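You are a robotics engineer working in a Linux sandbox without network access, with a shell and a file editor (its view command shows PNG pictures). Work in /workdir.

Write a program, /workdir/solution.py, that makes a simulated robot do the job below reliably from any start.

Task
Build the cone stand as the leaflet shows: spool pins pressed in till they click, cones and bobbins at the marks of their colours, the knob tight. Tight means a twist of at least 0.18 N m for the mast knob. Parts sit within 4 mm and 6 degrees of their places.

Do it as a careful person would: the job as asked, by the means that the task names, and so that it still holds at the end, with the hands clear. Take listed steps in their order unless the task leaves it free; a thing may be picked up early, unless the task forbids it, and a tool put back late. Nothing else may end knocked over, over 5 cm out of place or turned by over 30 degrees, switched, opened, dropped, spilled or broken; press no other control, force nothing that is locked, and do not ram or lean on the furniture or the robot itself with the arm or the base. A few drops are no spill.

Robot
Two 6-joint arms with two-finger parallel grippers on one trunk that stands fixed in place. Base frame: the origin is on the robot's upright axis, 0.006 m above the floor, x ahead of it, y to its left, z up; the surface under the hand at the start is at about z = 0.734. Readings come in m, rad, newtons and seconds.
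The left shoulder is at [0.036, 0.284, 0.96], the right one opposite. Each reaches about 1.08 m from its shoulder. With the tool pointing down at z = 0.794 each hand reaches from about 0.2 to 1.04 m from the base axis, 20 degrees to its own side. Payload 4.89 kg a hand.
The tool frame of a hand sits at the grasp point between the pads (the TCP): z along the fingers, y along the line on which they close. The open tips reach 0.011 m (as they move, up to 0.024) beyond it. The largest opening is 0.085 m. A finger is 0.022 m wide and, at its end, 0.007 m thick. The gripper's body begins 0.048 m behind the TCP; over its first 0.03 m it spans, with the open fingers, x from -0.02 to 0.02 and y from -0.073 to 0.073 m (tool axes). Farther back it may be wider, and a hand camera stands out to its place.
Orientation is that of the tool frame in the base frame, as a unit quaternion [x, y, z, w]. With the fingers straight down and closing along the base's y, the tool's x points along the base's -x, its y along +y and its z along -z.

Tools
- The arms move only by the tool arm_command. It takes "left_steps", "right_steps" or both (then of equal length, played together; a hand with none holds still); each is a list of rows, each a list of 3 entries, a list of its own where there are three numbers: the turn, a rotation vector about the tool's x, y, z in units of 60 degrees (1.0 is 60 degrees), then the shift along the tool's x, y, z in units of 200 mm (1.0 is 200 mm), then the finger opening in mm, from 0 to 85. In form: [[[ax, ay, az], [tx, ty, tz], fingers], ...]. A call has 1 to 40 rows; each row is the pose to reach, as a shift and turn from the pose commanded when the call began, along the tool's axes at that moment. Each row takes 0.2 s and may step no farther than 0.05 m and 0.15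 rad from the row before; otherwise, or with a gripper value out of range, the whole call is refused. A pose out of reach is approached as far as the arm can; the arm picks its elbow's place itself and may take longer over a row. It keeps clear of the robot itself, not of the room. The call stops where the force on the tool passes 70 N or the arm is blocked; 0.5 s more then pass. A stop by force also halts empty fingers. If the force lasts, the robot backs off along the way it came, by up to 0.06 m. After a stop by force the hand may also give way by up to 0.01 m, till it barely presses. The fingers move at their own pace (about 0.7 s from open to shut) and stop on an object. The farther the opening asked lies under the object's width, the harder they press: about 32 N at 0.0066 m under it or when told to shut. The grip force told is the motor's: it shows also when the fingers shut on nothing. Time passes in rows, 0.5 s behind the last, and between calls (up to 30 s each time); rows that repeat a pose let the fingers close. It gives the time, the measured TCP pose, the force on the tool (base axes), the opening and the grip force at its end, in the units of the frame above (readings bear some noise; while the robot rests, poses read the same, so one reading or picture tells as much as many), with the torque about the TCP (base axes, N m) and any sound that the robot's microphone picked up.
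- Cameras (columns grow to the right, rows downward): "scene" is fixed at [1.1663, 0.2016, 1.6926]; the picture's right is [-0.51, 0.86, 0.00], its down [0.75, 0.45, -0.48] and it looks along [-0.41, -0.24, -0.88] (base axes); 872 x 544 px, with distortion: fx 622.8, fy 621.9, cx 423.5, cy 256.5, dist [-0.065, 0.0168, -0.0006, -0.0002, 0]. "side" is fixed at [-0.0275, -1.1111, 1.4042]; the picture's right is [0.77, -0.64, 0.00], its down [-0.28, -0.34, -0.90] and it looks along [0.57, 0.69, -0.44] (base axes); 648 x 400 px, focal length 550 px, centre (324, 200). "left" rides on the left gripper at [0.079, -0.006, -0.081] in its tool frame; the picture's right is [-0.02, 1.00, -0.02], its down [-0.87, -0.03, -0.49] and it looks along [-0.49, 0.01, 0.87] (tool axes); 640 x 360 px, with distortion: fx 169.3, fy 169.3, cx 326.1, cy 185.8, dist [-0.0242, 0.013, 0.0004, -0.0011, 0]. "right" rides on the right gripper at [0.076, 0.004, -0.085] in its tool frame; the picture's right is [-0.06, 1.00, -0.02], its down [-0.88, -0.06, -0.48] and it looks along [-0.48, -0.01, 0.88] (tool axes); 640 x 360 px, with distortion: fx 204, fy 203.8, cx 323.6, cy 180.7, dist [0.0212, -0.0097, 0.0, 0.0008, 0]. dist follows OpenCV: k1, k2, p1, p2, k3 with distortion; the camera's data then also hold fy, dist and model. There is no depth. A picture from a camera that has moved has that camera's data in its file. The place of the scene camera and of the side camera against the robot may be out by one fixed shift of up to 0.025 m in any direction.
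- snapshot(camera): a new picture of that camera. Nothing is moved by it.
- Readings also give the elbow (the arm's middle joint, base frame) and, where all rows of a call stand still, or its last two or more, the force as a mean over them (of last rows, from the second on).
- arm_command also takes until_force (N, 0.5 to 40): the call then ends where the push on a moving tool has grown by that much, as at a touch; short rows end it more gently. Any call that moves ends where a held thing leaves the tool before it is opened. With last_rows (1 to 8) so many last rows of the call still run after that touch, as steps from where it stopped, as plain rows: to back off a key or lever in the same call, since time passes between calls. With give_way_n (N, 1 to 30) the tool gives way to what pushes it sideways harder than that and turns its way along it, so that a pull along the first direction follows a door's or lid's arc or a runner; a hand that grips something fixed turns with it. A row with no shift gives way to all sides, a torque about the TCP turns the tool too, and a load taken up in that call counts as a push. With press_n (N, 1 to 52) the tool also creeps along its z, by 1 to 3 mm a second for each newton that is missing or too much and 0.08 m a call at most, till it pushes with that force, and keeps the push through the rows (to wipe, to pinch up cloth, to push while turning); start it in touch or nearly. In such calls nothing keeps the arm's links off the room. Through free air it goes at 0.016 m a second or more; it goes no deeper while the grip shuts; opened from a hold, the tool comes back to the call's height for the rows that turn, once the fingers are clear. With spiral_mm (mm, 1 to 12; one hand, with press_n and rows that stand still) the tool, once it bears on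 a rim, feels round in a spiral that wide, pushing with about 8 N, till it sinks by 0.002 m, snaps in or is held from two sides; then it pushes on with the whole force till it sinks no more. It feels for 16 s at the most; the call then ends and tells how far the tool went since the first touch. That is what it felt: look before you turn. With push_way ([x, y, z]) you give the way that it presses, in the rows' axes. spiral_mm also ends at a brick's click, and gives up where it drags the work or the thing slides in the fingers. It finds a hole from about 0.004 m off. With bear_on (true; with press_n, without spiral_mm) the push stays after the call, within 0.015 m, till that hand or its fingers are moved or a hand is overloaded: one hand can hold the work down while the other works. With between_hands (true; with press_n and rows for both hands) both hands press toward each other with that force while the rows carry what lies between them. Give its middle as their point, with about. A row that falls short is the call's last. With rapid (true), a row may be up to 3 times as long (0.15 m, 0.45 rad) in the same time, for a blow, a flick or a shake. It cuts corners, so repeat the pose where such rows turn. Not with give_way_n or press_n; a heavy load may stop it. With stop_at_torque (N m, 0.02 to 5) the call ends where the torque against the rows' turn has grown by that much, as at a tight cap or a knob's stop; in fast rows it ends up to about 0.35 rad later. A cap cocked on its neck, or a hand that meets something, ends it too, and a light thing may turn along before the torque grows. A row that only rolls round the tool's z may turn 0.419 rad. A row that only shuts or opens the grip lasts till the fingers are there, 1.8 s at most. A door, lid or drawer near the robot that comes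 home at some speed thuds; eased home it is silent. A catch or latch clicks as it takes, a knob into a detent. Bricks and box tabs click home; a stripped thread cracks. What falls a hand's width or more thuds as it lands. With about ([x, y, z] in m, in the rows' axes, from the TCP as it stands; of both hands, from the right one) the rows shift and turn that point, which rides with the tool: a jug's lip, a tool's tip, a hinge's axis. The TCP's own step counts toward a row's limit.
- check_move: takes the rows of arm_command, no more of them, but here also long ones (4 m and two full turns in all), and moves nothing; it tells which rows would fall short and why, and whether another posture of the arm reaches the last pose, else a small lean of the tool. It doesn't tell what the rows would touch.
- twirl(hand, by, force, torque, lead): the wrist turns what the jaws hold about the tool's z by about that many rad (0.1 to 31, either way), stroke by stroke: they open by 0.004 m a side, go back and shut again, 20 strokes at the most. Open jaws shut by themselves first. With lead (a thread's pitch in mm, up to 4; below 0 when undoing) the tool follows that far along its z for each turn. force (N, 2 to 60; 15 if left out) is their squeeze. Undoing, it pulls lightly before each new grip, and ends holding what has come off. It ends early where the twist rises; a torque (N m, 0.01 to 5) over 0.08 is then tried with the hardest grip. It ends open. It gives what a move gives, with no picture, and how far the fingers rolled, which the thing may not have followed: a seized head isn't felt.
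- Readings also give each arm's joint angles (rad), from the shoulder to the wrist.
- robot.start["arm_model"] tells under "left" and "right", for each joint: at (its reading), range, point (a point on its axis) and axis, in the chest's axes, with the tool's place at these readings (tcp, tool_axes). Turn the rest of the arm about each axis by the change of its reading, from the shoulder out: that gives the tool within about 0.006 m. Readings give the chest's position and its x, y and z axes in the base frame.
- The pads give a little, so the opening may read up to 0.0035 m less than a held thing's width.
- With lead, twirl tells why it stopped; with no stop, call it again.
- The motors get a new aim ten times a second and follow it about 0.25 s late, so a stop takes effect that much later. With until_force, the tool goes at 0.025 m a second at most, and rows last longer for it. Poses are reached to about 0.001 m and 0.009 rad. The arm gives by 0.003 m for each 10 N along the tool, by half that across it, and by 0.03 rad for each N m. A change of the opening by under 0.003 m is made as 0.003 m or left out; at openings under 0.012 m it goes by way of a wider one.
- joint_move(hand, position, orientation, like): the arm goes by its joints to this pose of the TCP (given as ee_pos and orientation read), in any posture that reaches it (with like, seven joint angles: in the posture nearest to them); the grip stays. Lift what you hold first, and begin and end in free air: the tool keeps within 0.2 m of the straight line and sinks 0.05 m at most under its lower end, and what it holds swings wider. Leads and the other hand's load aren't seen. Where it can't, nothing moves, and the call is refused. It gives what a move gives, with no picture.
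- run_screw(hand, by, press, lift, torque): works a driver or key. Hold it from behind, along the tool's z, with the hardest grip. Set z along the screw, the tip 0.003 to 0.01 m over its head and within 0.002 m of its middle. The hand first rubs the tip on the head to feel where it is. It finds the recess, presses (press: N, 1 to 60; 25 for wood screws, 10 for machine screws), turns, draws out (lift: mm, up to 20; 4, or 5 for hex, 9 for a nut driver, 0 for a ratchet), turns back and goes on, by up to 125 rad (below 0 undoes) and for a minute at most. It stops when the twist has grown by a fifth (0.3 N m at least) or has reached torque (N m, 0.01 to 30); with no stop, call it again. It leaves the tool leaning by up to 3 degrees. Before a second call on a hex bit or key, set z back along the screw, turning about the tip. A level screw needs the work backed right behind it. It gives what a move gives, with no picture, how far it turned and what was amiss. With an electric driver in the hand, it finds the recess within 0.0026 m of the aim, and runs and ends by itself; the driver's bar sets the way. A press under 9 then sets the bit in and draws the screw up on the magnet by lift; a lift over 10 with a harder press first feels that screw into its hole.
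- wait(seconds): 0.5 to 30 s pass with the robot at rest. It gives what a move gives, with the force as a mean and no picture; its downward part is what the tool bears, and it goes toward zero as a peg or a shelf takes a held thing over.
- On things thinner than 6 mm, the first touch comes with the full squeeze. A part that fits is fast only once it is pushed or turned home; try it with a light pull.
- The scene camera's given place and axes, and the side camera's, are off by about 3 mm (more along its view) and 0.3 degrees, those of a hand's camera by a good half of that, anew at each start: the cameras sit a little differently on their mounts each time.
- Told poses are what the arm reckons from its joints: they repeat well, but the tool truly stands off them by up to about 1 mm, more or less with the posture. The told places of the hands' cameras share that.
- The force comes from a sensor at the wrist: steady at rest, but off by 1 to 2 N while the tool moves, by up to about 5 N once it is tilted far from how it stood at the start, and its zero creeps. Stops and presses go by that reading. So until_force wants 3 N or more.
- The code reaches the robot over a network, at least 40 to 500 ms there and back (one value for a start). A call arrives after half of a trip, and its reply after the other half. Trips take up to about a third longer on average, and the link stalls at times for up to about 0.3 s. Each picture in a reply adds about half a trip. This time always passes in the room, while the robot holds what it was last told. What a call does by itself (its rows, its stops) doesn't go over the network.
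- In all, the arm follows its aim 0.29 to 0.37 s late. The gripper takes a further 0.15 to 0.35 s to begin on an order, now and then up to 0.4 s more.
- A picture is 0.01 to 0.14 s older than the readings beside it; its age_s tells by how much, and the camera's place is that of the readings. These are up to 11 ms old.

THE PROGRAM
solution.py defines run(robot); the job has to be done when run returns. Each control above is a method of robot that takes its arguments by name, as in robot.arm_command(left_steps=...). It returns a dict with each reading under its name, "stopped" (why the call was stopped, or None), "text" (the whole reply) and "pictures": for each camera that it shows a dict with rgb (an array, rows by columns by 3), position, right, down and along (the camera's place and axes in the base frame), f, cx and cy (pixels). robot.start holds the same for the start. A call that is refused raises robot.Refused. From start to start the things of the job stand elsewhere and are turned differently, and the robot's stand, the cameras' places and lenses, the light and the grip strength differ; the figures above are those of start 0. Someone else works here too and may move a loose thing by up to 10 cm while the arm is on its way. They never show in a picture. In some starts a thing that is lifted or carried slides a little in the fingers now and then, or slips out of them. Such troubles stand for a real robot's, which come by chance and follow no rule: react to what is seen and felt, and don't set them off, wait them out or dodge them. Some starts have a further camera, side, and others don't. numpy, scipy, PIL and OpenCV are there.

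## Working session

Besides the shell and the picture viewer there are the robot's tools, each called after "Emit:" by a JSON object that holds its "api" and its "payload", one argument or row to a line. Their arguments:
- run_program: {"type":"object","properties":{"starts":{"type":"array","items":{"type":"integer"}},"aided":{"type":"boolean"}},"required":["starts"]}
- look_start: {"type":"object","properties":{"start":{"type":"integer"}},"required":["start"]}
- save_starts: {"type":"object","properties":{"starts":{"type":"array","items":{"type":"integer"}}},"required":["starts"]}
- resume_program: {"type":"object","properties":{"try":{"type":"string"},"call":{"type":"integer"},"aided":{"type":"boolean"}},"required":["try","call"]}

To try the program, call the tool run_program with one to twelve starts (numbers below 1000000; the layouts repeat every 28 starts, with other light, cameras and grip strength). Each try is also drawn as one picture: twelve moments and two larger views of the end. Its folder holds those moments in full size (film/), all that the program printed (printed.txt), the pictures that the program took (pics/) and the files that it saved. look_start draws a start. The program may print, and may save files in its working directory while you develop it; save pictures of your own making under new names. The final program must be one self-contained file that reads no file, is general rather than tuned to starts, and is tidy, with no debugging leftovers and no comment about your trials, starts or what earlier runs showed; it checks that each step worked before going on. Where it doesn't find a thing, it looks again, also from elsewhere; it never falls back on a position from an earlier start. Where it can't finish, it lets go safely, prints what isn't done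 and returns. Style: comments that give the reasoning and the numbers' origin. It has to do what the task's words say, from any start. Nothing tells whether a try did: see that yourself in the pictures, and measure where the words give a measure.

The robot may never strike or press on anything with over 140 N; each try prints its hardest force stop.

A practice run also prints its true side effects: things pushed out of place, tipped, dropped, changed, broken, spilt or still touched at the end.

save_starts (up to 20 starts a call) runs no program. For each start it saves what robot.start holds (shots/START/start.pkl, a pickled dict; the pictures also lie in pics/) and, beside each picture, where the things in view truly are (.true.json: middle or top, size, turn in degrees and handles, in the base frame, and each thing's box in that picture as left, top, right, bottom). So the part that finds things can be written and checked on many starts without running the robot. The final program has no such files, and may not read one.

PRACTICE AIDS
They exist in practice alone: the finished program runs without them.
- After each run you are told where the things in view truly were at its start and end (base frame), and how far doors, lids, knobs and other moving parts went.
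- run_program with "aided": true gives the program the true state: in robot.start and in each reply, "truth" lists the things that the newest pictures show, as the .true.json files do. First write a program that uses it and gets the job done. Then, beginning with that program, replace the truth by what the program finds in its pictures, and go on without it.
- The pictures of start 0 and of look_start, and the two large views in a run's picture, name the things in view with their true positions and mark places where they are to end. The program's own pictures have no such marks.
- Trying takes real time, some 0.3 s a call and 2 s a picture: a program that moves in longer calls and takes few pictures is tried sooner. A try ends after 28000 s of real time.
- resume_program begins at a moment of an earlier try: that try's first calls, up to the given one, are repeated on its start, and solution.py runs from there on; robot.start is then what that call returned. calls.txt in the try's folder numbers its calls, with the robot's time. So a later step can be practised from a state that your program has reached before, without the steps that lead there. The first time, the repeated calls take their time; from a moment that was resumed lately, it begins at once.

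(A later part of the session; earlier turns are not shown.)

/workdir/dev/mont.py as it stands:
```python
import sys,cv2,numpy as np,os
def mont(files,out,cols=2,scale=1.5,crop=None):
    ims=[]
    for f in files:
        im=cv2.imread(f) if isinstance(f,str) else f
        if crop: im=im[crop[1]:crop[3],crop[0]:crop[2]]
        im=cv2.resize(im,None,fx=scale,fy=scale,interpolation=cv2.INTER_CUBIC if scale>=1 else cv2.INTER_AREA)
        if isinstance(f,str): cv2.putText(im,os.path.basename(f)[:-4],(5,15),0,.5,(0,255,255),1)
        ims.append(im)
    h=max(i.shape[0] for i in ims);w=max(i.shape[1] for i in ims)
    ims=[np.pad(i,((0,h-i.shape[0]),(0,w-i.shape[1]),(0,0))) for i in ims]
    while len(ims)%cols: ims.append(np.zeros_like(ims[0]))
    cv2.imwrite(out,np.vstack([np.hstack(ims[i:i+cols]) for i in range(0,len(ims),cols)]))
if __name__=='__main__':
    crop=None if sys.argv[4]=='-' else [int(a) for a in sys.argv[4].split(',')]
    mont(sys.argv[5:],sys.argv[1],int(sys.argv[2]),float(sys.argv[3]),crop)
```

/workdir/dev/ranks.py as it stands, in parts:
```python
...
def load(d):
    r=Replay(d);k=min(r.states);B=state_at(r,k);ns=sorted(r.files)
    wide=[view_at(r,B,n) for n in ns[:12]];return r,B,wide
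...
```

```bash
cd /workdir; wc -l dev/src/*; diff -r dev/src dev/src_v10; cat dev/lib.py; cat dev/ed.py
```

```text
    84 dev/src/a_head.py
   232 dev/src/b_shapes.py
   325 dev/src/c_vision.py
   275 dev/src/d_body.py
   432 dev/src/e_scene.py
   272 dev/src/f_plan.py
   705 dev/src/g_job.py
  2325 total
diff -r dev/src/b_shapes.py dev/src_v10/b_shapes.py
201,207c201
<     """An A3 sheet (420 x 297) that leans back by 30 degrees on a strut; its lower part is in view.
< 
<     The two dark pictures of its lowest row tell it from the table's long edges.
<     """
<     def face(columns, rows):
<         return np.array([(0.5 * up, y, 2 + 0.868 * up) for y in columns for up in rows])
< 
---
>     """An A3 sheet (420 x 297) that leans back by 30 degrees on a strut; its lower part is in view."""
209,212c203
<     leaflet.line(*face((-210, 210), [0])).line(*face([-210], (0, 148))).line(*face([210], (0, 148)))
<     leaflet.loop(face((-173, -30), (12, 79))[[0, 1, 3, 2]])
<     leaflet.mark(face(range(-160, -39, 20), (20, 66)), face(range(70, 131, 10), [28]), tone=-1)
<     return leaflet.mark(face((-190, -10, 30, 165, 190), (20, 28, 66)), tone=1)
---
>     return leaflet.line((0, -210, 2), (0, 210, 2)).line((0, -210, 2), (74, -210, 130.5)).line((0, 210, 2), (74, 210, 130.5))
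import sys,glob,pickle,time
sys.path.insert(0,'/workdir/dev')
for _f in sorted(glob.glob('/workdir/dev/src/*.py')): exec(compile(open(_f).read(),_f,'exec'))
from mont import mont
np.set_printoptions(precision=2,suppress=True,linewidth=170)
def rawview(p,side=None):
    C=np.eye(4);C[:3,:3]=Rotation.from_matrix(np.array([p['right'],p['down'],p['along']]).T).as_matrix();C[:3,3]=np.array(p['position'])*1e3
    return View(p,C,side)
def overlay(v,items,size=None,gamma=.7,pad=12,blockers=()):
    U=[Trace(sh,lambda x,vv:T,np.zeros(1),v,blockers).pixels for sh,T in items]
    im=(255*(v.rgb[:,:,::-1]/255)**gamma).astype(np.uint8);A=np.vstack(U) if U else np.zeros((0,2))
    if size and len(A): lo=A.min(0)-pad;hi=A.max(0)+pad;k=min(np.array(size)/(hi-lo));lo=(lo+hi)/2-np.array(size)/2/k
    else: lo=np.zeros(2);k=size[0]/v.size[0] if size else 1;size=size or tuple(v.size)
    im=cv2.warpAffine(im,np.array([[k,0,-k*lo[0]],[0,k,-k*lo[1]]]),tuple(int(a) for a in size),flags=cv2.INTER_CUBIC)
    for u in (A-lo)*k:
        x,y=int(round(u[0])),int(round(u[1]))
        if k>1.5: cv2.circle(im,(x,y),1,(0,255,255),-1)
        elif 0<=x<size[0] and 0<=y<size[1]: im[y,x]=(0,0,255)
    return im
def old(s,tags=('survey',)):
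    P=pickle.load(open(f'/workdir/runs/006_start{s}/pics.pkl','rb'));V=[];T=[]
    for tag,cam,p,o,tr in P:
        if tag in tags and cam!='scene':
            V.append(View(p,told_camera(p),cam,[x.moved(told_tool(o,cam)) for x in finger_solids(o[cam+'_gripper_width']*1e3)]))
        if tag=='survey':
            for t in tr:
                if not any(u['name']==t['name'] and norm(np.array(u['centre'])-t['centre'])<.003 for u in T): T.append(t)
    return V,T
NAMES=dict(foot='foot',bar='bar',pin='pin',holder='holder',cone='thread cone',mast='mast',bobbin='bobbin')
def terr(t,T):
    d=[norm(t.middle[:2]-1e3*np.array(u['centre'][:2])) for u in T if NAMES.get(t.kind,'?') in u['name']]
    return min(d) if d else -1
def report(S,V,T):
    out=[]
    for t in S.things:
        if t.lost: out.append(f'{t}:LOST');continue
        b=S.blockers(t);sc=fit(t.shape,lambda x,v:nudged(t.frame,x),(.01,.01),V,b,0).score if len(t.shape.lines) else 0
        out.append('%s %d/%d:%.0f'%(t.kind[:3],sc*100,100*likeness(t.shape,t.frame,t.colour,V,b),terr(t,T)))
    return ' '.join(out).replace('/100','').replace(':-1','')
import os,re
class Done(BaseException): pass
class Replay:
    """Plays back a recorded try."""
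    class Refused(Exception): pass
    def __init__(s,d):
        s.d=d=glob.glob(f'/workdir/runs/{d}')[0];R=pickle.load(open(d+'/rec.pkl','rb'));s.start=R['start'];s.rec=R['rec'];s.states=R['states'];s.i=0
        files=[f for f in sorted(glob.glob(d+'/pics/*.png'),key=lambda f:int(os.path.basename(f).split('_')[0])) if not os.path.basename(f).startswith('000')]
        s.files=dict(zip([r[0] for r in s.rec if r[1]=='snapshot'],files))
    def reply(s,i):
        n,name,kw,o=s.rec[i]
        if name=='snapshot':
            o={**o,'pictures':{c:{**p,'rgb':cv2.imread(s.files[n])[:,:,::-1].copy()} for c,p in o['pictures'].items()}}
        return o
    def __getattr__(s,name):
        def call(**kw):
            if s.i>=len(s.rec): raise Done()
            if name=='snapshot':
                while s.i<len(s.rec) and s.rec[s.i][1]!=name: s.i+=1
                if s.i>=len(s.rec): raise Done()
            elif s.rec[s.i][1]=='snapshot':
                j=s.i
                while s.rec[j][1]=='snapshot': j-=1
                return s.reply(j)
            s.i+=1;return s.reply(s.i-1)
        return call
_w=open('/workdir/dev/wrap.py').read();exec(_w[_w.index('def _state'):_w.index('_STATES = {}')])
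def state_at(r,n,after=False):
    """Builder restored from the state saved just before (or after) call n."""
    ks=sorted(r.states);k=min([k for k in ks if k>=n] or ks[-1:]) if after else max([k for k in ks if k<=n] or ks[:1])
    B=Builder(r);_restore(B,copy.deepcopy(r.states[k]));return B
def view_at(r,B,n):
    i=[x[0] for x in r.rec].index(n);side=r.rec[i][2]['camera'];arm=[a for a in B.arms if a.side==side][0]
    arm.reading=[x[3] for x in r.rec[:i] if x[1]!='snapshot'][-1];r.i=i;return arm.look()
def grid(ims,c,out='/workdir/v/m.png'):
    ims=list(ims)
    while len(ims)%c: ims.append(0*ims[0])
    cv2.imwrite(out,np.vstack([np.hstack(ims[i:i+c]) for i in range(0,len(ims),c)]))
def first_truth(r,upto=30):
    T=[]
    for n,name,kw,o in r.rec[:upto]:
        for t in o.get('truth') or []:
            if not any(u['name']==t['name'] and norm(np.array(u['centre'])-t['centre'])<.003 for u in T): T.append(t)
    return T
def drop_cases(pattern):
    """(run, call of the slip, kind, truth or None, extra overview calls, close calls)"""
    out=[]
    for d in sorted(glob.glob('/workdir/runs/'+pattern)):
        d=os.path.basename(d);L=open(f'/workdir/runs/{d}/log.txt').read();r=Replay(d)
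        for m in re.finditer(r'\[(\d+) \d+s\] SETBACK the (.*) slipped.*\n(.*)',L):
            n=int(m[1]);kind=m[2].split()[-1];ns=[k for k in r.files if k>n];extra=ns[:12] if 'EXTRA' in m[3] else [];close=ns[len(extra):len(extra)+3]
            k=max(k for k in r.states if k<n);sel=lambda i:[u for u in r.rec[i][3].get('truth') or [] if NAMES.get(kind,'?') in u['name']]
            new=[u for u in sel(close[0]-1) if all(norm(np.array(u['centre'])-w['centre'])>.0015 for w in sel(k-1))] if close else []
            later=[u for u in sel(close[-1]-1)] if new else []
            drift=min(norm(np.array(u['centre'])-new[0]['centre']) for u in later)*1e3 if new else 0
            out.append(dict(run=d,n=n,name=m[2],kind=kind,truth=new[0] if new else None,extra=extra,close=close,state=k,drift=drift))
    return out
def drop_scene(c):
    """Builder as it was right after the slip."""
    r=Replay(c['run']);B=state_at(r,c['state']);S=B.scene;kw,o=r.rec[c['n']-1][2:];sd='left' if 'left_steps' in kw else 'right'
    g=[x[3] for x in r.rec[c['state']:c['n']] if x[1]!='snapshot' and x[3][sd+'_grasp_force']>10][0]
    part=min([t for t in S.loose() if str(t)==c['name']],key=lambda t:norm(t.middle[:2]-1e3*np.array(g[sd+'_ee_pos'][:2])))
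    part.former=part.frame
    part.attach(None,told_tool(o,sd)@inv(told_tool(g,sd))@part.frame);part.airborne=part.lost=True
    S.earlier_views=[view_at(r,B,n) for n in sorted(r.files)[:12]]
    return r,B,part
import json
class PicBot:
    """Stands in for the robot of a try that has only its pictures: moves are ideal, pictures come in order."""
    class Refused(Exception): pass
    def __init__(s,run):
        s.d='/workdir/runs/'+run;s.start=pickle.load(open('/workdir/shots/%s/start.pkl'%run.split('start')[1],'rb'));s.now={k:v for k,v in s.start.items() if k!='pictures'};s.now['stopped']=None
        s.files={int(os.path.basename(f).split('_')[0]):f for f in glob.glob(s.d+'/pics/*.png')};del s.files[0];s.n=0
    def put(s,side,T): s.now={**s.now,side+'_ee_pos':list(T[:3,3]/1e3),side+'_orientation':list(Rotation.from_matrix(T[:3,:3]).as_quat())}
    def arm_command(s,**kw):
        side='left' if 'left_steps' in kw else 'right';row=kw[side+'_steps'][-1]
        s.put(side,told_tool(s.now,side)@frame(200*np.array(row[1]),np.array(row[0])*60*DEG));s.now[side+'_gripper_width']=row[2]/1e3;return s.now
    def view(s,B,n,width=85):
        f=s.files[n];s.n=n;p=json.load(open(f[:-4]+'.json'));p['rgb']=cv2.imread(f)[:,:,::-1].copy();arm=B.arms['right' in f]
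        T=told_camera(p)@inv(arm.mount)@arm.pad_error
        return View(p,told_camera(p)@arm.camera_error,arm.side,[x.moved(T) for x in finger_solids(width)],T)
    def views(s,B,a,b): return [s.view(B,n) for n in sorted(s.files) if a<=n<=b]
    def builder(s):
        B=Builder(s);f=s.d+'/survey.pkl'
        if os.path.exists(f): _restore(B,pickle.load(open(f,'rb')));return B
        look=Arm.look;Arm.look=lambda a,wide=False:s.view(B,min(n for n in s.files if n>s.n))
        B.survey();Arm.look=look;pickle.dump(_state(B),open(f,'wb'));return B
def seat_all(B,kinds):
    S=B.scene
    for kind in kinds:
        for seat in B.seats_for(kind):
            part=[t for t in S.loose() if seat.takes(t)][0];S.seats.append(seat);seat.fill(part);seat.clinch()
def all_surveys():
    runs={}
    for d in sorted(os.listdir('/workdir/runs')):
        k=int(d[:3])
        if k>=13 and k not in (21,27,28,29,30) and (os.path.exists(f'/workdir/runs/{d}/rec.pkl') or os.path.exists('/workdir/shots/'+d.split('start')[1])): runs[d.split('start')[1]]=d
    return sorted(runs.values())
def first_views(run):
    if os.path.exists(f'/workdir/runs/{run}/rec.pkl'):
        r=Replay(run);B=Builder(r);return B,[view_at(r,B,n) for n in sorted(r.files)[:12]]
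    r=PicBot(run);B=Builder(r);return B,[r.view(B,n) for n in sorted(r.files)[:12]]
def with_foot(run):
    B,V=first_views(run);S=B.scene;f=f'/workdir/runs/{run}/foot.pkl'
    if not os.path.exists(f): S.find_foot(V);pickle.dump((S.scale,S.foot.frame),open(f,'wb'))
    S.scale,P=pickle.load(open(f,'rb'));S.table=P[2,3];S.foot=Thing('foot',None,shapes_of('foot',S.scale)[0]);S.foot.frame,S.foot.lost=P,False;S.things=[S.foot]
    return S,V
def sub(p,a,b):
    p='/workdir/dev/'+p;s=open(p).read();assert s.count(a)==1,(p,a,s.count(a));open(p,'w').write(s.replace(a,b))
def between(p,a,b,new):
    p='/workdir/dev/'+p;s=open(p).read();i=s.index(a);j=s.index(b,i) if b else len(s);open(p,'w').write(s[:i]+new+s[j:])
A,B,C,D,E,F,G=['src/'+n+'.py' for n in 'a_head b_shapes c_vision d_body e_scene f_plan g_job'.split()]
```

```bash
cd /workdir; cat dev/src/e_scene.py
```

```text
# ---------------------------------------------------------------- what is where

# What there is to find besides the foot; large and plain things first, as they hide and resemble the small ones.
TALL_THINGS = [("leaflet", None), ("rack", "wood"), ("mast", None), *[("pin", None)] * 4,
               *[("cone", colour) for colour in ("red", "yellow", "green", "blue")], ("carton", "teal")]
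LOW_THINGS = [("bar", None), ("cradle", "wood"), *[("holder", None)] * 4, ("knob", "orange"),
              ("bobbin", "purple"), ("bobbin", "pink")]
# The parts in the leaflet's order. For each: how far above home it first meets what it goes onto or into; how
# near it has to get to count as threaded in; and how far aside it may be and still slip in, by play and chamfers.
ENTRIES = {"bobbin": (21, 11, 1.0), "pin": (16, 13, 2.0), "holder": (59, 25, 2.0), "cone": (55, 12, 3.0),
           "mast": (30, 14, 1.0), "bar": (25, 5, 0.9), "knob": (13, 9.5, 1.0)}
# How far short of home a pin rests on its catch and the knob on the start of its thread.
PROUD = {"pin": 5, "knob": 6}
POSTS, WHEELS = ("pin", "mast"), ("bobbin", "knob")
# The turn after which a thing looks the same again; things not listed are round.
PERIODS = {"foot": 360, "rack": 360, "leaflet": 360, "bar": 180, "cradle": 180, "mast": 180}
# How things may stand, as (lift in mm, pitch and spin in degrees): the bar on its cradle, the mast on the rack's plate.
STANDING = {"bar": [(0, 0, 0), (0, 3, 0), (14, 0, 0), (0, 6, 0)], "mast": [(4, 0, spin) for spin in range(0, 180, 30)]}
# The other ways in which parts rest, as (pitch, spin, yaw): cone and holder lie on their two widest rims.
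# They also serve for setting a part down between two grips; an upturned bar is turned over by way of its end.
FALLEN = {"bobbin": [(90, 0)], "knob": [(90, 0)], "pin": [(90, 0)], "mast": [(90, 90), (90, 0)],
          "holder": [(112, 0), (180, 0)], "cone": [(95.5, 0), (180, 0)], "bar": [(90, 0), (90, 90, 90), (180, 0)]}
# All of the table that the arms can get at, and a strip behind it for what they might bump into.
WORK_AREA = np.array([(450.0, -800.0), (1200.0, 760.0)])
BACKDROP = np.array([(0.0, 0.0), (180.0, 0.0)])
# A sighting's merit is mostly over 0.55 where a thing truly is. A search through clutter gets up to
# about 0.35, and a look at the place that a thing has left stays under 0.2.
FOUND, GONE = 0.46, 0.28
# How far a part that hangs cocked on a pin may be from the nearest of the poses that are tried; see freedom.
COCKED = (4, 4, 8, 1e-4, 0.1, 0.1)

Sighting = namedtuple("Sighting", "merit share frame shape parent", defaults=[None])


class Thing:
    """A thing and where it is believed to be: on the table, or relative to a parent thing or arm."""

    def __init__(self, kind, colour, shape):
        self.kind, self.colour, self.shape = kind, colour, shape
        self.parent = self.local = None
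        # Its frame in the scene's earlier views.
        self.former = None
        self.lost, self.alarms = True, 0
        # Held or just dropped: its frame then marks no obstacle.
        self.airborne = False

    def __str__(self):
        return f"{self.colour} {self.kind}" if self.kind in ("cone", "bobbin") else self.kind

    @property
    def frame(self):
        return self.parent.frame @ self.local if self.parent else self.local

    @frame.setter
    def frame(self, pose):
        self.local = inv(self.parent.frame) @ pose if self.parent else pose

    def attach(self, parent, pose=None):
        """Puts the thing at a pose; without one it is let go where it is, and falls."""
        self.airborne = pose is None or isinstance(parent, Arm)
        pose = self.frame if pose is None else pose
        self.parent = parent
        self.frame = pose

    @property
    def middle(self):
        return apply(self.frame, self.shape.height / 2 * UP)

    @property
    def solids(self):
        return [solid.moved(self.frame) for solid in self.shape.solids]

    def room(self, table):
        """The solids to keep clear of. A lost part may stand anywhere near its last place, even on a boss."""
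        solids = [] if self.airborne else self.solids
        if self.kind in ENTRIES and (self.lost or isinstance(self.parent, Thing) and self.parent.lost):
            levels = table, table + BOSS_TOP + self.shape.height
            solids.append(Solid(np.vstack([circle(110, z, self.middle[:2]) for z in levels])))
        return solids


def upright(pose):
    return tilt(pose) < 30 * DEG


def resting(shape, z, pitch, spin, yaw=0, slope=0.0):
    """The frame of a shape that rests at a height with its middle over the origin."""
    pose = frame(turn=(0, slope, 0)) @ frame(turn=yaw * DEG * UP) @ frame(turn=(0, pitch * DEG, 0))
    pose = pose @ frame(-shape.height / 2 * UP, spin * DEG * UP)
    return frame((z - apply(pose, shape.corners)[:, 2].min()) * UP) @ pose


def extent(shape, pose):
    """How far a shape reaches out from its middle, seen from above."""
    return norm((apply(pose, shape.corners) - apply(pose, shape.height / 2 * UP))[:, :2], axis=1).max()


def freedom(thing, pose, span, propped=False):
    """How far a thing that is believed to be within span mm may be off in x, y, z, yaw, roll and pitch."""
    turn = span / max(extent(thing.shape, pose), 20)
    # The bar may lie on its cradle with one end or both, and a fallen part on anything.
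    lift, slope = (span, turn) if propped or thing.kind == "bar" else (0.1, 1e-4)
    if thing.kind == "bar" and thing.parent:
        # The play of the mast's socket and of its tenon lets the bar turn by up to 4.5 degrees.
        turn = 2.5 * DEG
    return span, span, lift, turn if thing.kind in PERIODS or not upright(pose) else 1e-4, slope, slope


def convincing(sightings, share=1.0, merit=FOUND):
    """The sightings that pass these marks, with a little more merit the more views show them."""
    return [seen._replace(merit=seen.merit + 0.03 * min(seen.share, 4)) for seen in sightings
            if seen.merit > merit and seen.share > share]


class Seat:
    """Where a part belongs: a frame on a base thing, or without a base a spot on the table."""

    def __init__(self, kind, base, local, scale=1.0, colour=None):
        self.kind, self.colour, self.base, self.local = kind, colour, base, local
        self.depth, self.threaded = scale * np.array(ENTRIES[kind][:2]) if base else (0, 12)
        self.proud = PROUD.get(kind, 0) if base else 0
        self.part = None

    def frame(self, rise=0.0):
        """The part's frame when it is that far short of home."""
        return frame(rise * UP) @ (self.base.frame @ self.local if self.base else self.local)

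    def fill(self, part):
        part.attach(self.base, self.frame(self.proud))
        self.part = part

    def clinch(self):
        """Notes that the part has been driven all the way home."""
        self.proud = 0
        self.fill(self.part)

    def lose(self, reason):
        """Notes that the part is not in the seat after all, and gives the setback to raise."""
        part, self.part = self.part, None
        part.attach(None, part.frame)
        part.lost = True
        return Setback(f"the {part} {reason}")

    def takes(self, thing):
        return thing.kind == self.kind and self.colour in (None, thing.colour)

    def holds(self, pose):
        """Whether a part at this frame is in the seat, inside the task's 4 mm and 6 degrees."""
        off = inv(self.frame()) @ pose
        askew = abs(wrap(heading(off), np.pi)) if self.kind in PERIODS else 0
        return norm(off[:2, 3]) < 3 and -3 < off[2, 3] < 3 + self.proud and max(tilt(off), askew) < 5.7 * DEG


class Scene:
    """The things on the table, kept up to date from the pictures."""

    def __init__(self):
        self.table = self.scale = self.foot = None
        self.things, self.seats, self.earlier_views = [], [], []
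        # For each failed grasp the hand's pose and the part's supposed tilt, so that the next try differs.
        self.failures = np.zeros((0, 6))
        # The height up to which a hand has met something unseen on its way.
        self.unsafe = 0.0
        # How far to the left the arms may go: at first as far as the overview needs; see widen.
        self.fence = 640.0
        # Whether something suggests that a part has left its seat, and what the last audit did not see in place.
        self.suspect, self.unconfirmed = False, []
        # How many mm the views may disagree by, until the cameras are calibrated.
        self.play = 1.5

    def all(self, kind):
        return [thing for thing in self.things if thing.kind == kind]

    def known(self, but=()):
        return [thing for thing in self.things if not thing.lost and thing not in but]

    def loose(self):
        return [thing for thing in self.known([seat.part for seat in self.seats]) if thing.kind in ENTRIES]

    def blockers(self, thing):
        return [solid for other in self.known([thing]) if other.kind != "carton" for solid in other.solids]

    def miss(self, part, pose):
        """Notes that a hand could not take a part at a pose. For one in the rack, first the rack is looked for."""
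        part.lost = self.doubt(part.shape, part.frame) > 0
        (part.parent or part).lost = True
        self.failures = np.vstack([self.failures, (*pose, tilt(part.frame))])

    def doubt(self, shape, pose):
        """What a sighting loses in merit for the grasps that have failed on its like."""
        gaps = norm(self.failures[:, None, :2] - apply(pose, shape.surface)[:, :2], axis=2).min(1)
        return 0.1 * ((gaps < 8) & (abs(self.failures[:, 5] - tilt(pose)) < 0.5)).sum()

    def sight(self, thing, views, span, pose=None, shape=None):
        """Fits a thing to the views within span (mm, or all six freedoms) of a pose, by default its own."""
        pose, shape = thing.frame if pose is None else pose, shape or thing.shape
        blockers = self.blockers(thing)
        if not len(shape.lines):
            return Sighting(likeness(shape, pose, thing.colour, views, blockers), len(views), pose, shape)
        spread = freedom(thing, pose, span) if np.isscalar(span) else span
        match = fit(shape, lambda values, _: nudged(pose, values), spread, views, blockers,
                    play=self.play if len(views) > 1 else 0.05)
        refined = nudged(pose, match.values)
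        alike = likeness(shape, refined, thing.colour, views, blockers)
        # The spots add a little to the edges' score. Without any likeness, as under a glare,
        # clear edges keep a thing from being missed, but are never enough to find it.
        merit = (match.score + 0.4 * min(alike, 0.5)) * np.clip(alike / 0.12, 0, 1)
        return Sighting(max(merit, min(match.score - 0.2, FOUND)), match.share, refined, shape)

    def find_foot(self, views):
        """Finds the foot, and from it the table's height and the kit's scale."""
        sweep, nominal, found = Sweep(views), foot_shape(1), []
        # The task gives the table at 734 mm, give or take 10, and sizes that differ by some percent.
        for scale, z in itertools.product((0.96, 1.04), (732, 744)):
            for pose in sweep.candidates(WORK_AREA, foot_shape(scale), None, frame(z * UP), np.arange(90) * 4 * DEG, 3):
                match = fit(nominal, lambda values, _: nudged(pose, values[:4]) @ zoom(scale + values[4]),
                            (3, 3, 5, 0.03, 0.025), views, play=self.play)
                found.append((match.score * min(match.share / 2, 1), nudged(pose, match.values[:4]), scale + match.values[4]))
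        score, pose, self.scale = max(found, key=lambda entry: entry[0])
        if score < GONE:
            raise Setback("the foot is not to be seen")
        self.table = pose[2, 3]
        self.foot = Thing("foot", None, shapes_of("foot", self.scale)[0])
        self.foot.frame, self.foot.lost = pose, False
        self.things = [self.foot]

    def take_stock(self, inventory, views):
        self.things += [Thing(kind, colour, shapes_of(kind, self.scale)[0]) for kind, colour in inventory]
        self.find_lost(views, [], everywhere=True)

    def widen(self):
        """A wall stands some 190 mm beyond the table's left end, and so at least that far beyond what is on it."""
        corners = np.vstack([apply(thing.frame, thing.shape.corners) for thing in self.known(self.all("carton"))])
        self.fence = max(self.fence, corners[:, 1].max() + 170)

    def remember(self, views):
        """Keeps views of the whole table, against which a fallen part stands out later."""
        self.earlier_views = views
        for thing in self.things:
            thing.former = thing.frame

    def find_lost(self, views, earlier, everywhere):
        """Gives each lost thing the best place in these views that no known thing takes up."""
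        sweep = Sweep(views)
        for thing in self.things:
            if not thing.lost:
                continue
            area = self.area_for(thing, everywhere)
            # A place that another thing has taken is hidden by it.
            guesses = [seen for seen in self.standing_guesses(thing, views, sweep, area) if seen.share > 0.6]
            # At first sight a part is looked for on another face only if no upright one is left.
            if thing.kind in ENTRIES and (thing.local is not None or not guesses):
                guesses += self.fallen_guesses(thing, views, sweep.since(earlier), area)
            guesses = [seen for seen in guesses if not self.counted(thing.kind, seen)]
            merits = [seen.merit - self.doubt(seen.shape, seen.frame) - self.staleness(thing, seen, earlier) for seen in guesses]
            # A doubtful place will do in the last resort.
            if max(merits, default=0) > (GONE if everywhere else FOUND):
                seen = guesses[np.argmax(merits)]
                unmoved = thing.local is not None and norm((seen.frame - thing.frame)[:3, 3]) < 3
                thing.shape, thing.lost, thing.alarms = seen.shape, False, (thing.alarms + 1) * unmoved
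                thing.attach(seen.parent, seen.frame)

    def counted(self, kind, seen):
        """Whether a sighting is of a part that is known already, such as a pin that stands a little askew."""
        middle = apply(seen.frame, seen.shape.height / 2 * UP)
        return any(other.kind == kind and norm((other.middle - middle)[:2]) < 8 for other in self.known())

    def staleness(self, thing, seen, earlier):
        """What a part's sighting loses in merit because its edges were there before it, on something else."""
        if not earlier or thing.kind not in ENTRIES or norm((seen.frame - thing.former)[:2, 3]) < 8:
            return 0
        here, there = (self.sight(thing, earlier, 0.5, pose).merit for pose in (seen.frame, thing.former))
        # If it stood out here more than at its supposed place, it has been here all along.
        overlooked = upright(seen.frame) and thing.kind not in POSTS and there < FOUND + 0.05 < here
        return 0 if overlooked else max(here - 0.15, 0)

    def area_for(self, thing, everywhere):
        rack, = self.all("rack")
        if thing.local is None and thing.kind == "mast" and not rack.lost:
            return apply(rack.frame, self.scale * np.array(RACK_MAST))[:2] + np.array([[-70.0], [70.0]])
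        if thing.local is None or everywhere:
            return WORK_AREA + BACKDROP * (thing.kind in ("leaflet", "carton"))
        # A co-worker moves things by up to 100 mm.
        return thing.middle[:2] + (130 + max(thing.shape.radius, thing.shape.height)) * np.array([[-1], [1]])

    def candidates(self, thing, views, sweep, area, shape, rest, period, count=12):
        """Rough frames at which a shape may rest in a given way. A step of yaw moves its far end by 7 mm."""
        yaws = np.arange(-period / 2 * DEG, period / 2 * DEG, min(7 / extent(shape, rest), 0.3))
        blockers = self.blockers(thing)
        for pose in sweep.candidates(area, shape, thing.colour, rest, yaws, count):
            overlap = buried(apply(pose, shape.surface[::3]), blockers, 3).mean()
            if (overlap < 0.1 or thing.kind == "carton") and likeness(shape, pose, thing.colour, views, blockers) > 0.06:
                yield pose

    def standing_guesses(self, thing, views, sweep, area):
        """The sightings of a thing in the rack, at its last place, or as it may stand at the start."""
        rack, = self.all("rack")
        for slot in {"pin": RACK_PINS, "mast": [RACK_MAST]}.get(thing.kind, []) if not rack.lost else []:
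            pose = rack.frame @ frame(self.scale * np.array(slot))
            if thing.local is None or norm((pose - thing.frame)[:2, 3]) < 8:
                # Bright metal hardly shows against the rack. A pin is taken to be in its hole till the
                # fingers miss it; the mast, which may also stand beside its socket, has to show faintly.
                seen = self.sight(thing, views, 0.7, pose)
                if thing.kind == "pin" or seen.merit > GONE:
                    yield seen._replace(merit=max(seen.merit + 0.2, FOUND + 0.05), parent=rack)
        if thing.local is not None and not thing.airborne:
            yield from convincing([self.sight(thing, views, 3)], 0.6)
        # A lone pin is too like the pegs and corners about it; it is only found by what has changed.
        for shape in shapes_of(thing.kind, self.scale) if thing.kind != "pin" else []:
            for lift, pitch, spin in STANDING.get(thing.kind, [(0, 0, 0)]):
                # The leaflet faces the robot.
                period = 360 if pitch else {**PERIODS, "leaflet": 90, "mast": 1}.get(thing.kind, 1)
                rest = resting(shape, self.table + lift, pitch, spin)
                # A white holder in the shade is hardly lighter than the table, and may rank far down in the sweep.
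                poses = self.candidates(thing, views, sweep, area, shape, rest, period, 80 if thing.kind == "holder" else 12)
                yield from convincing(self.sight(thing, views, 3, pose, shape) for pose in poses)

    def fallen_guesses(self, thing, views, sweep, area):
        """The sightings of a part that has fallen into or onto a seat, or lies in any way on the table or on other things."""
        shape, blockers = thing.shape, self.blockers(thing)
        poses = [seat.frame(seat.proud) for seat in self.seats if seat.kind == thing.kind and not seat.part]
        poses = [pose for pose in poses if norm(pose[:2, 3] - thing.middle[:2]) < 15]
        if thing.kind in ("holder", "cone"):
            # These may also hang cocked part way up a pin.
            perches = [nudged(pose, (0, 0, rise, 0, *lean[:2])) for pose in poses
                       for rise in (20, 45) for lean in circle(15 * DEG, 0, count=8)]
            poses += [self.sight(thing, views, COCKED, perch).frame for perch in perches]
        # The steps in the scene are the foot's plate, 14 mm high, and the bosses and the rack, 13 mm more.
        for angles, (lift, rise) in itertools.product([(0, 0), *FALLEN[thing.kind]],
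                                                      [*itertools.product((0, PLATE_TOP), (0, 15, -15)), (27, 0)]):
            length = np.ptp(apply(resting(shape, 0, *angles), shape.corners)[:, 0])
            if length > 40 or not rise:
                rest = resting(shape, self.table + lift * self.scale, *angles, slope=rise / (0.75 * length))
                period = 360 if angles[0] % 180 or rise else PERIODS.get(thing.kind, 1)
                poses += [pose for pose in self.candidates(thing, views, sweep, area, shape, rest, period)
                          if not lift or buried(apply(pose, shape.surface) - 5 * UP, blockers, -3).any()]
        for pose in poses:
            level = propped = self.sight(thing, views, 3, pose)
            for _ in range(2):
                if propped.merit > 0.2:
                    propped = self.sight(thing, views, freedom(thing, pose, 3, propped=True), propped.frame)
            # A fit that is free to tilt gains up to 0.08 from that freedom alone.
            yield from convincing([level, propped._replace(merit=propped.merit - 0.08)], 1, FOUND - 0.12)

    def calibrate(self, arms, views):
        """Finds how each camera truly sits, from the foot seen all round and from the pads in the pictures.

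        The told places are off by some 2 mm, more than the fits of the kit allow.
        """
        def place(values, view):
            own = values[5:].reshape(2, 9)[[arm.side for arm in arms].index(view.side)]
            error = view.camera @ inv(frame(own[:3], own[3:6])) @ inv(view.camera)
            return error @ frame(own[6:]) @ nudged(self.foot.frame, values[:4]) @ zoom(self.scale + values[4])

        # The foot's pose and scale; then for each arm the camera's shift and turn and the arm's own error.
        spread = (3, 3, 3, 0.01, 0.01) + (1.7, 1.7, 2.2, 0.003, 0.003, 0.003, 0.4, 0.4, 0.4) * 2
        nominal, blockers = foot_shape(1), self.blockers(self.foot)
        values = fit(nominal, place, spread, views, blockers, roam=0.4, rounds=4).values
        traces = [Trace(nominal, place, values, view, blockers) for view in views]
        if any(trace.share > 0.5 and trace.agreement().mean() < 0.2 for trace in traces):
            raise Setback("the pictures disagree about the foot's place")
        self.foot.frame = nudged(self.foot.frame, values[:4])
        for arm, own in zip(arms, values[5:].reshape(2, 9)):
            arm.camera_error = arm.camera_error @ frame(own[:3], own[3:6])
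            its_views = [view for view in views if view.side == arm.side]
            for view in its_views:
                view.camera = view.camera @ frame(own[:3], own[3:6])
            pads = fit(pad_edges(arm.width), lambda shift, view: view.tool @ frame(shift), (1.5, 1.5, 1.5),
                       [view.without_hand() for view in its_views], play=0.1)
            arm.pad_error = arm.pad_error @ frame(pads.values)
        scale, self.scale, self.table, self.play = self.scale, self.scale + values[4], self.table + values[2], 0.4
        for thing in self.things:
            thing.shape = shapes_of(thing.kind, self.scale)[shapes_of(thing.kind, scale).index(thing.shape)]
        for thing in self.known([self.foot]):
            if thing.parent:
                thing.local[:3, 3] *= self.scale / scale
            else:
                thing.frame = self.sight(thing, views, 2, frame(values[2] * UP) @ thing.frame).frame

    def refresh(self, view):
        """Marks as lost what should be in plain view in a picture and isn't, or fits far better a little aside.

        After two false alarms a thing is taken to be merely hard to see. On a part in its seat one picture only casts doubt.
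        """
        for thing in self.known():
            if thing.kind == "carton" or thing.airborne or thing.alarms >= 2 or norm(thing.middle - view.eye) > 420:
                continue
            seen = self.sight(thing, [view], 0.7)
            if seen.share < (0.25 if thing is self.foot else 0.6) or seen.merit > FOUND + 0.1:
                continue
            if thing.parent:
                self.suspect |= seen.merit < GONE and thing.kind not in POSTS
            else:
                thing.lost = seen.merit < GONE or self.sight(thing, [view], 4).merit > seen.merit + 0.2

    def misplaced(self, thing, seat, views):
        """Whether an overview shows that a thing is not where it is believed to be.

        There a part's merit is over 0.45, and that of an empty place under 0.25. A holder under its cone shows
        too little to be judged. A cone a little way up its pin keeps most of its merit, so it is also fitted freely.
        """
        seen = self.sight(thing, views, 0.7)
        if seen.share < 2.5:
            return False
        if seat and thing.kind == "cone":
            free = self.sight(thing, views, COCKED)
            if free.merit > seen.merit + 0.05 and not seat.holds(free.frame):
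                return True
        return seen.merit < 0.35

    def audit(self, views):
        """Raises a setback for the foot or a part that is out of place. A pin is either fast or still to be felt for.

        What two searches have found nowhere else is left alone, but is named in the closing report.
        """
        seats = {seat.part: seat for seat in self.seats}
        self.unconfirmed = [thing for thing in self.known(self.all("pin"))
                            if thing.kind in ("foot", *ENTRIES) and self.misplaced(thing, seats.get(thing), views)]
        for thing in self.unconfirmed:
            if thing.alarms < 2:
                thing.lost = self.suspect = True
                raise seats[thing].lose("has left its seat") if thing in seats else Setback(f"the {thing} has moved")
        self.suspect = False

    def colours_of_marks(self, views, places, radius, colours):
        """Which of the colours each of the foot's marks bears."""
        shapes = [Shape(self.scale).mark(circle(radius, PLATE_TOP, at), paint=1) for at in places]
        table = [[likeness(shape, self.foot.frame, colour, views, self.blockers(self.foot)) for colour in colours]
                 for shape in shapes]
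        return [colours[index] for index in linear_sum_assignment(np.array(table), maximize=True)[1]]
```

```bash
cd /workdir; sed -n 1,260p dev/src/g_job.py
```

```text
# ---------------------------------------------------------------- choosing what to do

Move = namedtuple("Move", "cost arm part grip pose seat")


class Planner:
    """Decides which hand takes which part, by which grip, and where to."""

    # What setting a part down on the way costs, in the units of the grips' costs.
    STOPOVER = 2

    def __init__(self, scene, arms):
        self.scene, self.arms = scene, arms
        # The ground that the kit is laid out on is surely on the table.
        places = np.array([part.middle[:2] for part in scene.loose()])
        self.ground = np.array([places.min(0), places.max(0)])

    def pickups(self, part, grips):
        relief = Relief(self.scene, [part])
        return [stations(relief, arm, part, grips, part.frame) for arm in self.arms]

    def deliveries(self, part, grips, seat):
        """As pickups, for a part that is already in its seat, so that the fingers have room to let go."""
        scene, ghost = copy.copy(self.scene), Thing(part.kind, None, part.shape)
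        ghost.frame, ghost.lost = seat.frame(), False
        scene.things = [ghost if thing is part else thing for thing in scene.things]
        relief = Relief(scene, [ghost, seat.base])
        return [stations(relief, arm, part, grips, seat.frame(), seat.depth) for arm in self.arms]

    def best_move(self, part, grips, pickups, deliveries, seat):
        moves = []
        for arm, (fetch, poses), (bring, _) in zip(self.arms, pickups, deliveries):
            costs = fetch + bring + [grip.cost for grip in grips]
            moves.append(Move(costs.min(), arm, part, grips[costs.argmin()], poses[costs.argmin()], seat))
        return min(moves, key=lambda move: move.cost)

    def gaps(self, ignored):
        """A function that tells for points how far they are from all other things, seen from above."""
        relief = Relief(self.scene, ignored)
        gaps = Relief.CELL * ndimage.distance_transform_edt(relief.maps[1] <= self.scene.table + 0.5)
        return lambda points: gaps[tuple(np.moveaxis(relief.cells(points), -1, 0))]

    def free_spots(self, part, near, standing=True, lying=False):
        """Clear places on the table for a part, turned in several ways."""
        gaps, spots = self.gaps([part]), []
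        grid = np.array([(x, y, 0) for x, y in itertools.product(*map(np.arange, *self.ground, (25, 25)))])
        ways = [((0, 0), yaw) for yaw in range(0, PERIODS.get(part.kind, 1), 30) if standing]
        ways += [(angles, yaw) for angles in FALLEN[part.kind] for yaw in range(90, 271, 45) if lying and angles[0] < 180]
        for angles, yaw in ways:
            rest = frame(turn=yaw * DEG * UP) @ resting(part.shape, self.scene.table, *angles)
            outlines = grid[:, None] + apply(rest, part.shape.surface[::5])
            room = gaps(outlines).min(1)
            # A hand that leans far over wants much more room than an upright one.
            costs = norm(grid[:, :2] - near[:2], axis=1) - 3 * np.minimum(room, 120 if lying else 60)
            costs[(room < 8) | (outlines[..., 0].min(1) < self.ground[0, 0] - 40)] = np.inf
            for _ in range(2 if angles[0] or yaw else 4):
                if costs.min() < np.inf:
                    spots.append(Seat(part.kind, None, frame(grid[costs.argmin()]) @ rest))
                    costs[norm(grid - grid[costs.argmin()], axis=1) < 90] = np.inf
        return spots

    def choose(self, seats):
        """The next move towards filling these seats.

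        The seat that is hardest to get at comes first, while its neighbours are empty; but a
        fallen part goes before all others, as it may be in their way.
        """
        parts = [part for part in self.scene.loose() if any(seat.takes(part) for seat in seats)]
        fallen = [part for part in parts if not upright(part.frame)]
        for group in filter(None, (fallen, [part for part in parts if part not in fallen])):
            grips = grips_of(seats[0].kind, self.scene.scale, group is fallen)
            pickups = {part: self.pickups(part, grips) for part in group}
            deliveries = {seat: self.deliveries(next(filter(seat.takes, group)), grips, seat)
                          for seat in seats if any(map(seat.takes, group))}
            effort = [grip.cost for grip in grips]
            for seat in sorted(deliveries, key=lambda seat: -min((costs + effort).min() for costs, _ in deliveries[seat])):
                fitting = {part: pickups[part] for part in group if seat.takes(part)}
                moves = [self.best_move(part, grips, fitting[part], deliveries[seat], seat) for part in fitting]
                if min(move.cost for move in moves) > 2 * self.STOPOVER:
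                    moves += self.detours(fitting, grips, deliveries[seat], group is fallen)
                if min(move.cost for move in moves) < BLOCKED:
                    return min(moves, key=lambda move: move.cost)
        move = self.clearing_move([part.middle for part in parts] + [seat.frame()[:3, 3] for seat in seats])
        if not move:
            # They may not be where they seem to be, so they are looked for anew.
            for part in parts:
                self.scene.miss(part, np.r_[part.middle, 0, 0])
            raise Setback(f"no hand can get at the next {seats[0].kind} or its place")
        return move

    def detours(self, pickups, grips, deliveries, lying):
        """Moves that set a part down where it can be taken anew, also by the other hand, once or twice."""
        part = next(iter(pickups))
        # Both arms reach the front of the table between them. Pins and mast would not stand safely.
        spots = self.free_spots(part, np.array([self.ground[0, 0] + 80, 0]), part.kind not in POSTS, lying)
        stops = [self.deliveries(part, grips, spot) for spot in spots]

        def leg(start, end):
            return self.best_move(part, grips, start, end, None).cost + self.STOPOVER

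        direct = [leg(stop, deliveries) for stop in stops]
        onward = [min(own, *[leg(stop, other) + rest for other, rest in zip(stops, direct)]) for stop, own in zip(stops, direct)]
        return [move._replace(cost=move.cost + rest) for spot, stop, rest in zip(spots, stops, onward)
                for move in [self.best_move(each, grips, pickups[each], stop, spot) for each in pickups]]

    def clearing_move(self, places):
        """A move that takes the loose part nearest to one of these places out of the way, or None."""
        def distance(part):
            return min(norm((part.middle - place)[:2]) or np.inf for place in places)

        for part in sorted(self.scene.loose(), key=distance):
            if distance(part) < 130 and part.kind not in POSTS:
                grips = grips_of(part.kind, self.scene.scale, not upright(part.frame))
                pickups = self.pickups(part, grips)
                moves = [self.best_move(part, grips, pickups, self.deliveries(part, grips, spot), spot)
                         for spot in self.free_spots(part, part.middle)
                         if min(norm(spot.local[:2, 3] - place[:2]) for place in places) > 130]
                if moves and min(move.cost for move in moves) < BLOCKED:
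                    return min(moves, key=lambda move: move.cost)
        return None

    def foot_move(self):
        """A move that draws the foot nearer if no hand could hold the bar's hub over the mast, else None.

        It stays inside the 50 mm and 30 degrees by which a thing may be out of place.
        """
        foot, scale = self.scene.foot, self.scene.scale
        holds = np.array([frame(turn=spin * UP) @ grip.frame
                          for grip in grips_of("bar", scale) if grip.cost < 2 for spin in (0, np.pi)])
        head = frame(scale * np.r_[SOCKET, PLATE_TOP + MAST_SHOULDER + ENTRIES["bar"][0]] + HOVER * UP)

        def spare(pose):
            return max(arm.posture(tool_pose(pose @ head @ holds))[0].max() for arm in self.arms)

        if spare(foot.frame) > 12:
            return None
        gaps = self.gaps([foot] + [seat.part for seat in self.scene.seats])
        # The foot is too heavy to be twisted by its socket. It turns as a dragged plate does: by
        # the pull's lever times the way, over the square of its 100 mm radius of gyration.
        lever = foot.frame[:3, :3] @ head[:3, 3]
        goals = [(nudged(foot.frame, (*way, np.cross(lever, way)[2] / 100 ** 2)), size)
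                 for size in (20, 30, 42) for way in circle(size, 0)]
        rated = [(min(spare(goal), 35) - size / 10, goal) for goal, size in goals
                 if gaps(apply(goal, foot.shape.surface)).min() > 0]
        if not rated:
            return None
        seat, grips = Seat("foot", None, max(rated, key=lambda entry: entry[0])[1]), grips_of("foot", scale)
        # What stands on the foot goes along with it, so at the goal only the reach is in question.
        ends = tool_pose(seat.frame(2 * HOVER) @ np.array([grip.frame for grip in grips]))
        arrivals = [(5 * ~arm.reaches(ends), ends) for arm in self.arms]
        move = self.best_move(foot, grips, self.pickups(foot, grips), arrivals, seat)
        return move if move.cost < BLOCKED else None

    def holding_pose(self, arm, seat):
        """The best pose of the hand with its part in a seat, as the part sits in the fingers now, or None."""
        grip = arm.grip._replace(frame=inv(arm.held.local))
        costs, poses = stations(Relief(self.scene, [seat.base]), arm, arm.held, [grip], seat.frame(), seat.depth - 8)
        return poses[0] if costs[0] < BLOCKED else None


# ---------------------------------------------------------------- the job

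def search_pattern(step):
    """Offsets along and across the pads that leave no gap of a step, the likeliest first.

    The pads centre a part between them, so it is more often off along them.
    """
    i, j = np.mgrid[-6:7, -4:5].reshape(2, -1)
    offsets = step * np.c_[i + j % 2 / 2, 0.87 * j]
    return offsets[np.argsort(norm(offsets * (1, 1.5), axis=1), kind="stable")[1:45]]


class Twister:
    """Screws the knob down by strokes of one hand, and feels its twist at the wrist."""

    # The thread is M5, 0.8 mm a turn.
    LEAD = 0.8 / (2 * np.pi)
    STEP = 0.04
    # The task asks for 0.18 N m, and a reading is off by up to 0.03.
    TIGHT = 0.21

    def __init__(self, arm, grip, stroke, axis):
        self.arm, self.grip, self.axis = arm, grip, axis
        self.first, self.last = stroke[[0, -1], 3]
        self.stroke = np.array([raised(pose, self.LEAD * (pose[3] - self.last)) for pose in stroke])
        self.idle, self.proofs = None, 0
        # The pads slip over the knob's lobes from about 0.3 N m on.
        self.demand = 0.28

    def at(self, yaw):
        return np.array([np.interp(-yaw, -self.stroke[:, 3], column) for column in self.stroke.T])

    def swing(self, yaw, **options):
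        self.arm.move([self.at(pose[3]) for pose in straight(self.arm.pose, self.at(yaw))] + [self.at(yaw)], **options)

    def gauge(self):
        """Reads the torque along the stroke with open fingers: where the hand leans, its zero wanders by 0.3 N m."""
        yaws, torques = np.linspace(self.first, self.last, 11), []
        for yaw in yaws:
            self.swing(yaw)
            torques.append(self.arm.torque_about(self.axis))
        self.idle = np.polynomial.Polynomial.fit(yaws, torques, 3)

    def twist(self):
        return self.arm.torque_about(self.axis) - self.idle(self.arm.pose[3])

    def turn(self):
        """One stroke; gives the twist that ended it, or None.

        It runs freely till the torque rises, and goes on from there in small steps. Slipping pads meet
        a lobe every 0.8 rad, so 22 steps without a twist show that the knob still turns.
        """
        twists, patience = [0], 22 * self.proofs
        for _ in np.arange(self.last, self.first, self.STEP):
            if self.arm.pose[3] - self.STEP < self.last:
                break
            if not patience:
                self.swing(self.last, stop_at_torque=0.12)
                self.proofs, patience = 0, 7
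                continue
            self.swing(self.arm.pose[3] - self.STEP, stop_at_torque=1)
            twists.append(self.twist())
            if min(twists[-2:]) > self.demand:
                return np.mean(twists[-2:])
            patience -= 1
            if twists[-1] > 0.12:
                # The demand eases slowly, in case the grip is too weak for it.
                patience, self.demand = 22, max(self.demand - 0.001, self.TIGHT)
        return None

    def run_down(self):
        """True once two strokes in a row have ended on a twist that was gone when the fingers opened."""
        arm, turned = self.arm, 0.0
        self.gauge()
        # The knob has some 5 mm to go; 10 mm allow for strokes that slip.
        while self.proofs < 2 and turned < 10 / self.LEAD:
            self.swing(self.first)
            arm.fingers(0)
            if abs(arm.width - self.grip.width) > 4:
                break
            twist = self.turn()
            arm.fingers(self.grip.opening)
            self.proofs += twist is not None and twist - self.twist() > self.TIGHT
            turned += max(self.first - arm.pose[3], 1)
        arm.fingers(self.grip.opening)
        return self.proofs == 2


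class Builder:
    """Carries out the leaflet's steps and checks each of them."""

    def __init__(self, robot):
        self.arms = [Arm(robot, "left"), Arm(robot, "right")]
        self.scene = Scene()
        self.planner = self.move = None
        self.marks = {}
        # Each search of the whole table looks from other angles.
        self.search_yaws = itertools.cycle((0, 1, -1))
        self.jams = self.bumps = 0
        self.foot_drawn = self.inspected = False
```

```bash
cd /workdir; ls runs | tail -15; python - <<'E'
import pickle,glob
for f in sorted(glob.glob('runs/*/stock.pkl')):
    if not any(k in f for k in ('236','201')): continue
    print(f)
    for r in pickle.load(open(f,'rb')):
        print('  ',r[0],'%.2f %.2f t%d l%.2f'%r[1:5],None if r[5] is None else r[5][:3,3].round())
E
ps aux | grep python | head
```

```text
026_start227
026_start228
027_start220
028_start220
030_start220
031_start227
031_start229
031_start230
031_start231
031_start232
031_start233
031_start234
031_start235
031_start236
031_start237
runs/024_start201/stock.pkl
   leaflet 0.89 0.00 t0 l0.53 [1109.  -99.  742.]
   rack 0.91 0.72 t0 l0.80 [ 856. -328.  742.]
   mast 0.82 0.00 t0 l0.25 [ 794. -377.  747.]
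   pin 0.76 0.00 t0 l0.25 [ 830. -349.  747.]
   pin 0.71 0.00 t0 l0.25 [ 921. -277.  747.]
   pin 0.71 0.00 t0 l0.25 [ 891. -301.  747.]
   pin 0.69 0.00 t0 l0.25 [ 860. -325.  747.]
   red cone 0.97 0.00 t0 l0.79 [771. 202. 742.]
   yellow cone 0.90 0.00 t0 l0.82 [899. 274. 742.]
   green cone 0.99 0.00 t0 l0.64 [673. 261. 742.]
   blue cone 0.96 0.00 t0 l0.73 [828. 282. 742.]
   carton 1.04 1.04 t0 l0.92 [1134.  470.  742.]
   bar 0.76 0.00 t2 l0.38 [906. 438. 744.]
   cradle 1.02 0.60 t0 l0.81 [765. 396. 742.]
   holder 0.66 0.00 t0 l0.39 [ 683. -165.  742.]
   holder 0.65 0.00 t0 l0.35 [ 712. -303.  742.]
   holder 0.00 0.00 t91 l0.25 [1125. -272.  790.]
   holder 0.00 0.00 t0 l0.19 [ 992. -264.  742.]
   knob 1.04 0.54 t0 l0.60 [737. 146. 742.]
   purple bobbin 0.93 0.00 t0 l0.53 [701.  48. 742.]
   pink bobbin 0.78 0.00 t0 l0.42 [703.   4. 742.]
runs/031_start236/stock.pkl
   leaflet 0.86 0.00 t0 l0.67 [1035. -180.  746.]
   rack 0.72 0.60 t0 l0.72 [ 790. -506.  746.]
   mast 0.65 0.00 t0 l0.25 [ 720. -552.  750.]
   pin 0.64 0.00 t0 l0.25 [ 847. -447.  751.]
   pin 0.59 0.00 t0 l0.25 [ 821. -475.  751.]
   pin 0.57 0.00 t0 l0.25 [ 767. -530.  751.]
   pin 0.51 0.00 t0 l0.25 [ 794. -502.  751.]
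   red cone 0.87 0.00 t0 l0.76 [823.  92. 746.]
   yellow cone 0.91 0.00 t0 l0.84 [ 690. -121.  746.]
   green cone 0.82 0.00 t0 l0.63 [974. -33. 746.]
   blue cone 0.87 0.00 t0 l0.72 [682.  44. 746.]
   carton 0.60 0.59 t0 l0.48 [1266.  200.  746.]
   bar 0.68 0.00 t2 l0.49 [778. 218. 756.]
   cradle 0.75 0.64 t0 l0.79 [777. 202. 746.]
   holder 0.72 0.00 t0 l0.44 [ 631. -330.  746.]
   holder 0.63 0.00 t0 l0.25 [ 676. -666.  746.]
   holder 0.00 0.00 t2 l0.39 [ 933. -669.  751.]
   holder 0.00 0.00 t0 l0.34 [ 952. -449.  751.]
   knob 0.93 0.00 t0 l0.57 [ 665. -202.  746.]
   purple bobbin 0.76 0.00 t0 l0.52 [ 672. -299.  746.]
   pink bobbin 0.78 0.00 t0 l0.48 [630. -78. 746.]
agent    17815  0.0  0.0   4320  2684 ?        S    22:26   0:00 grep python
```

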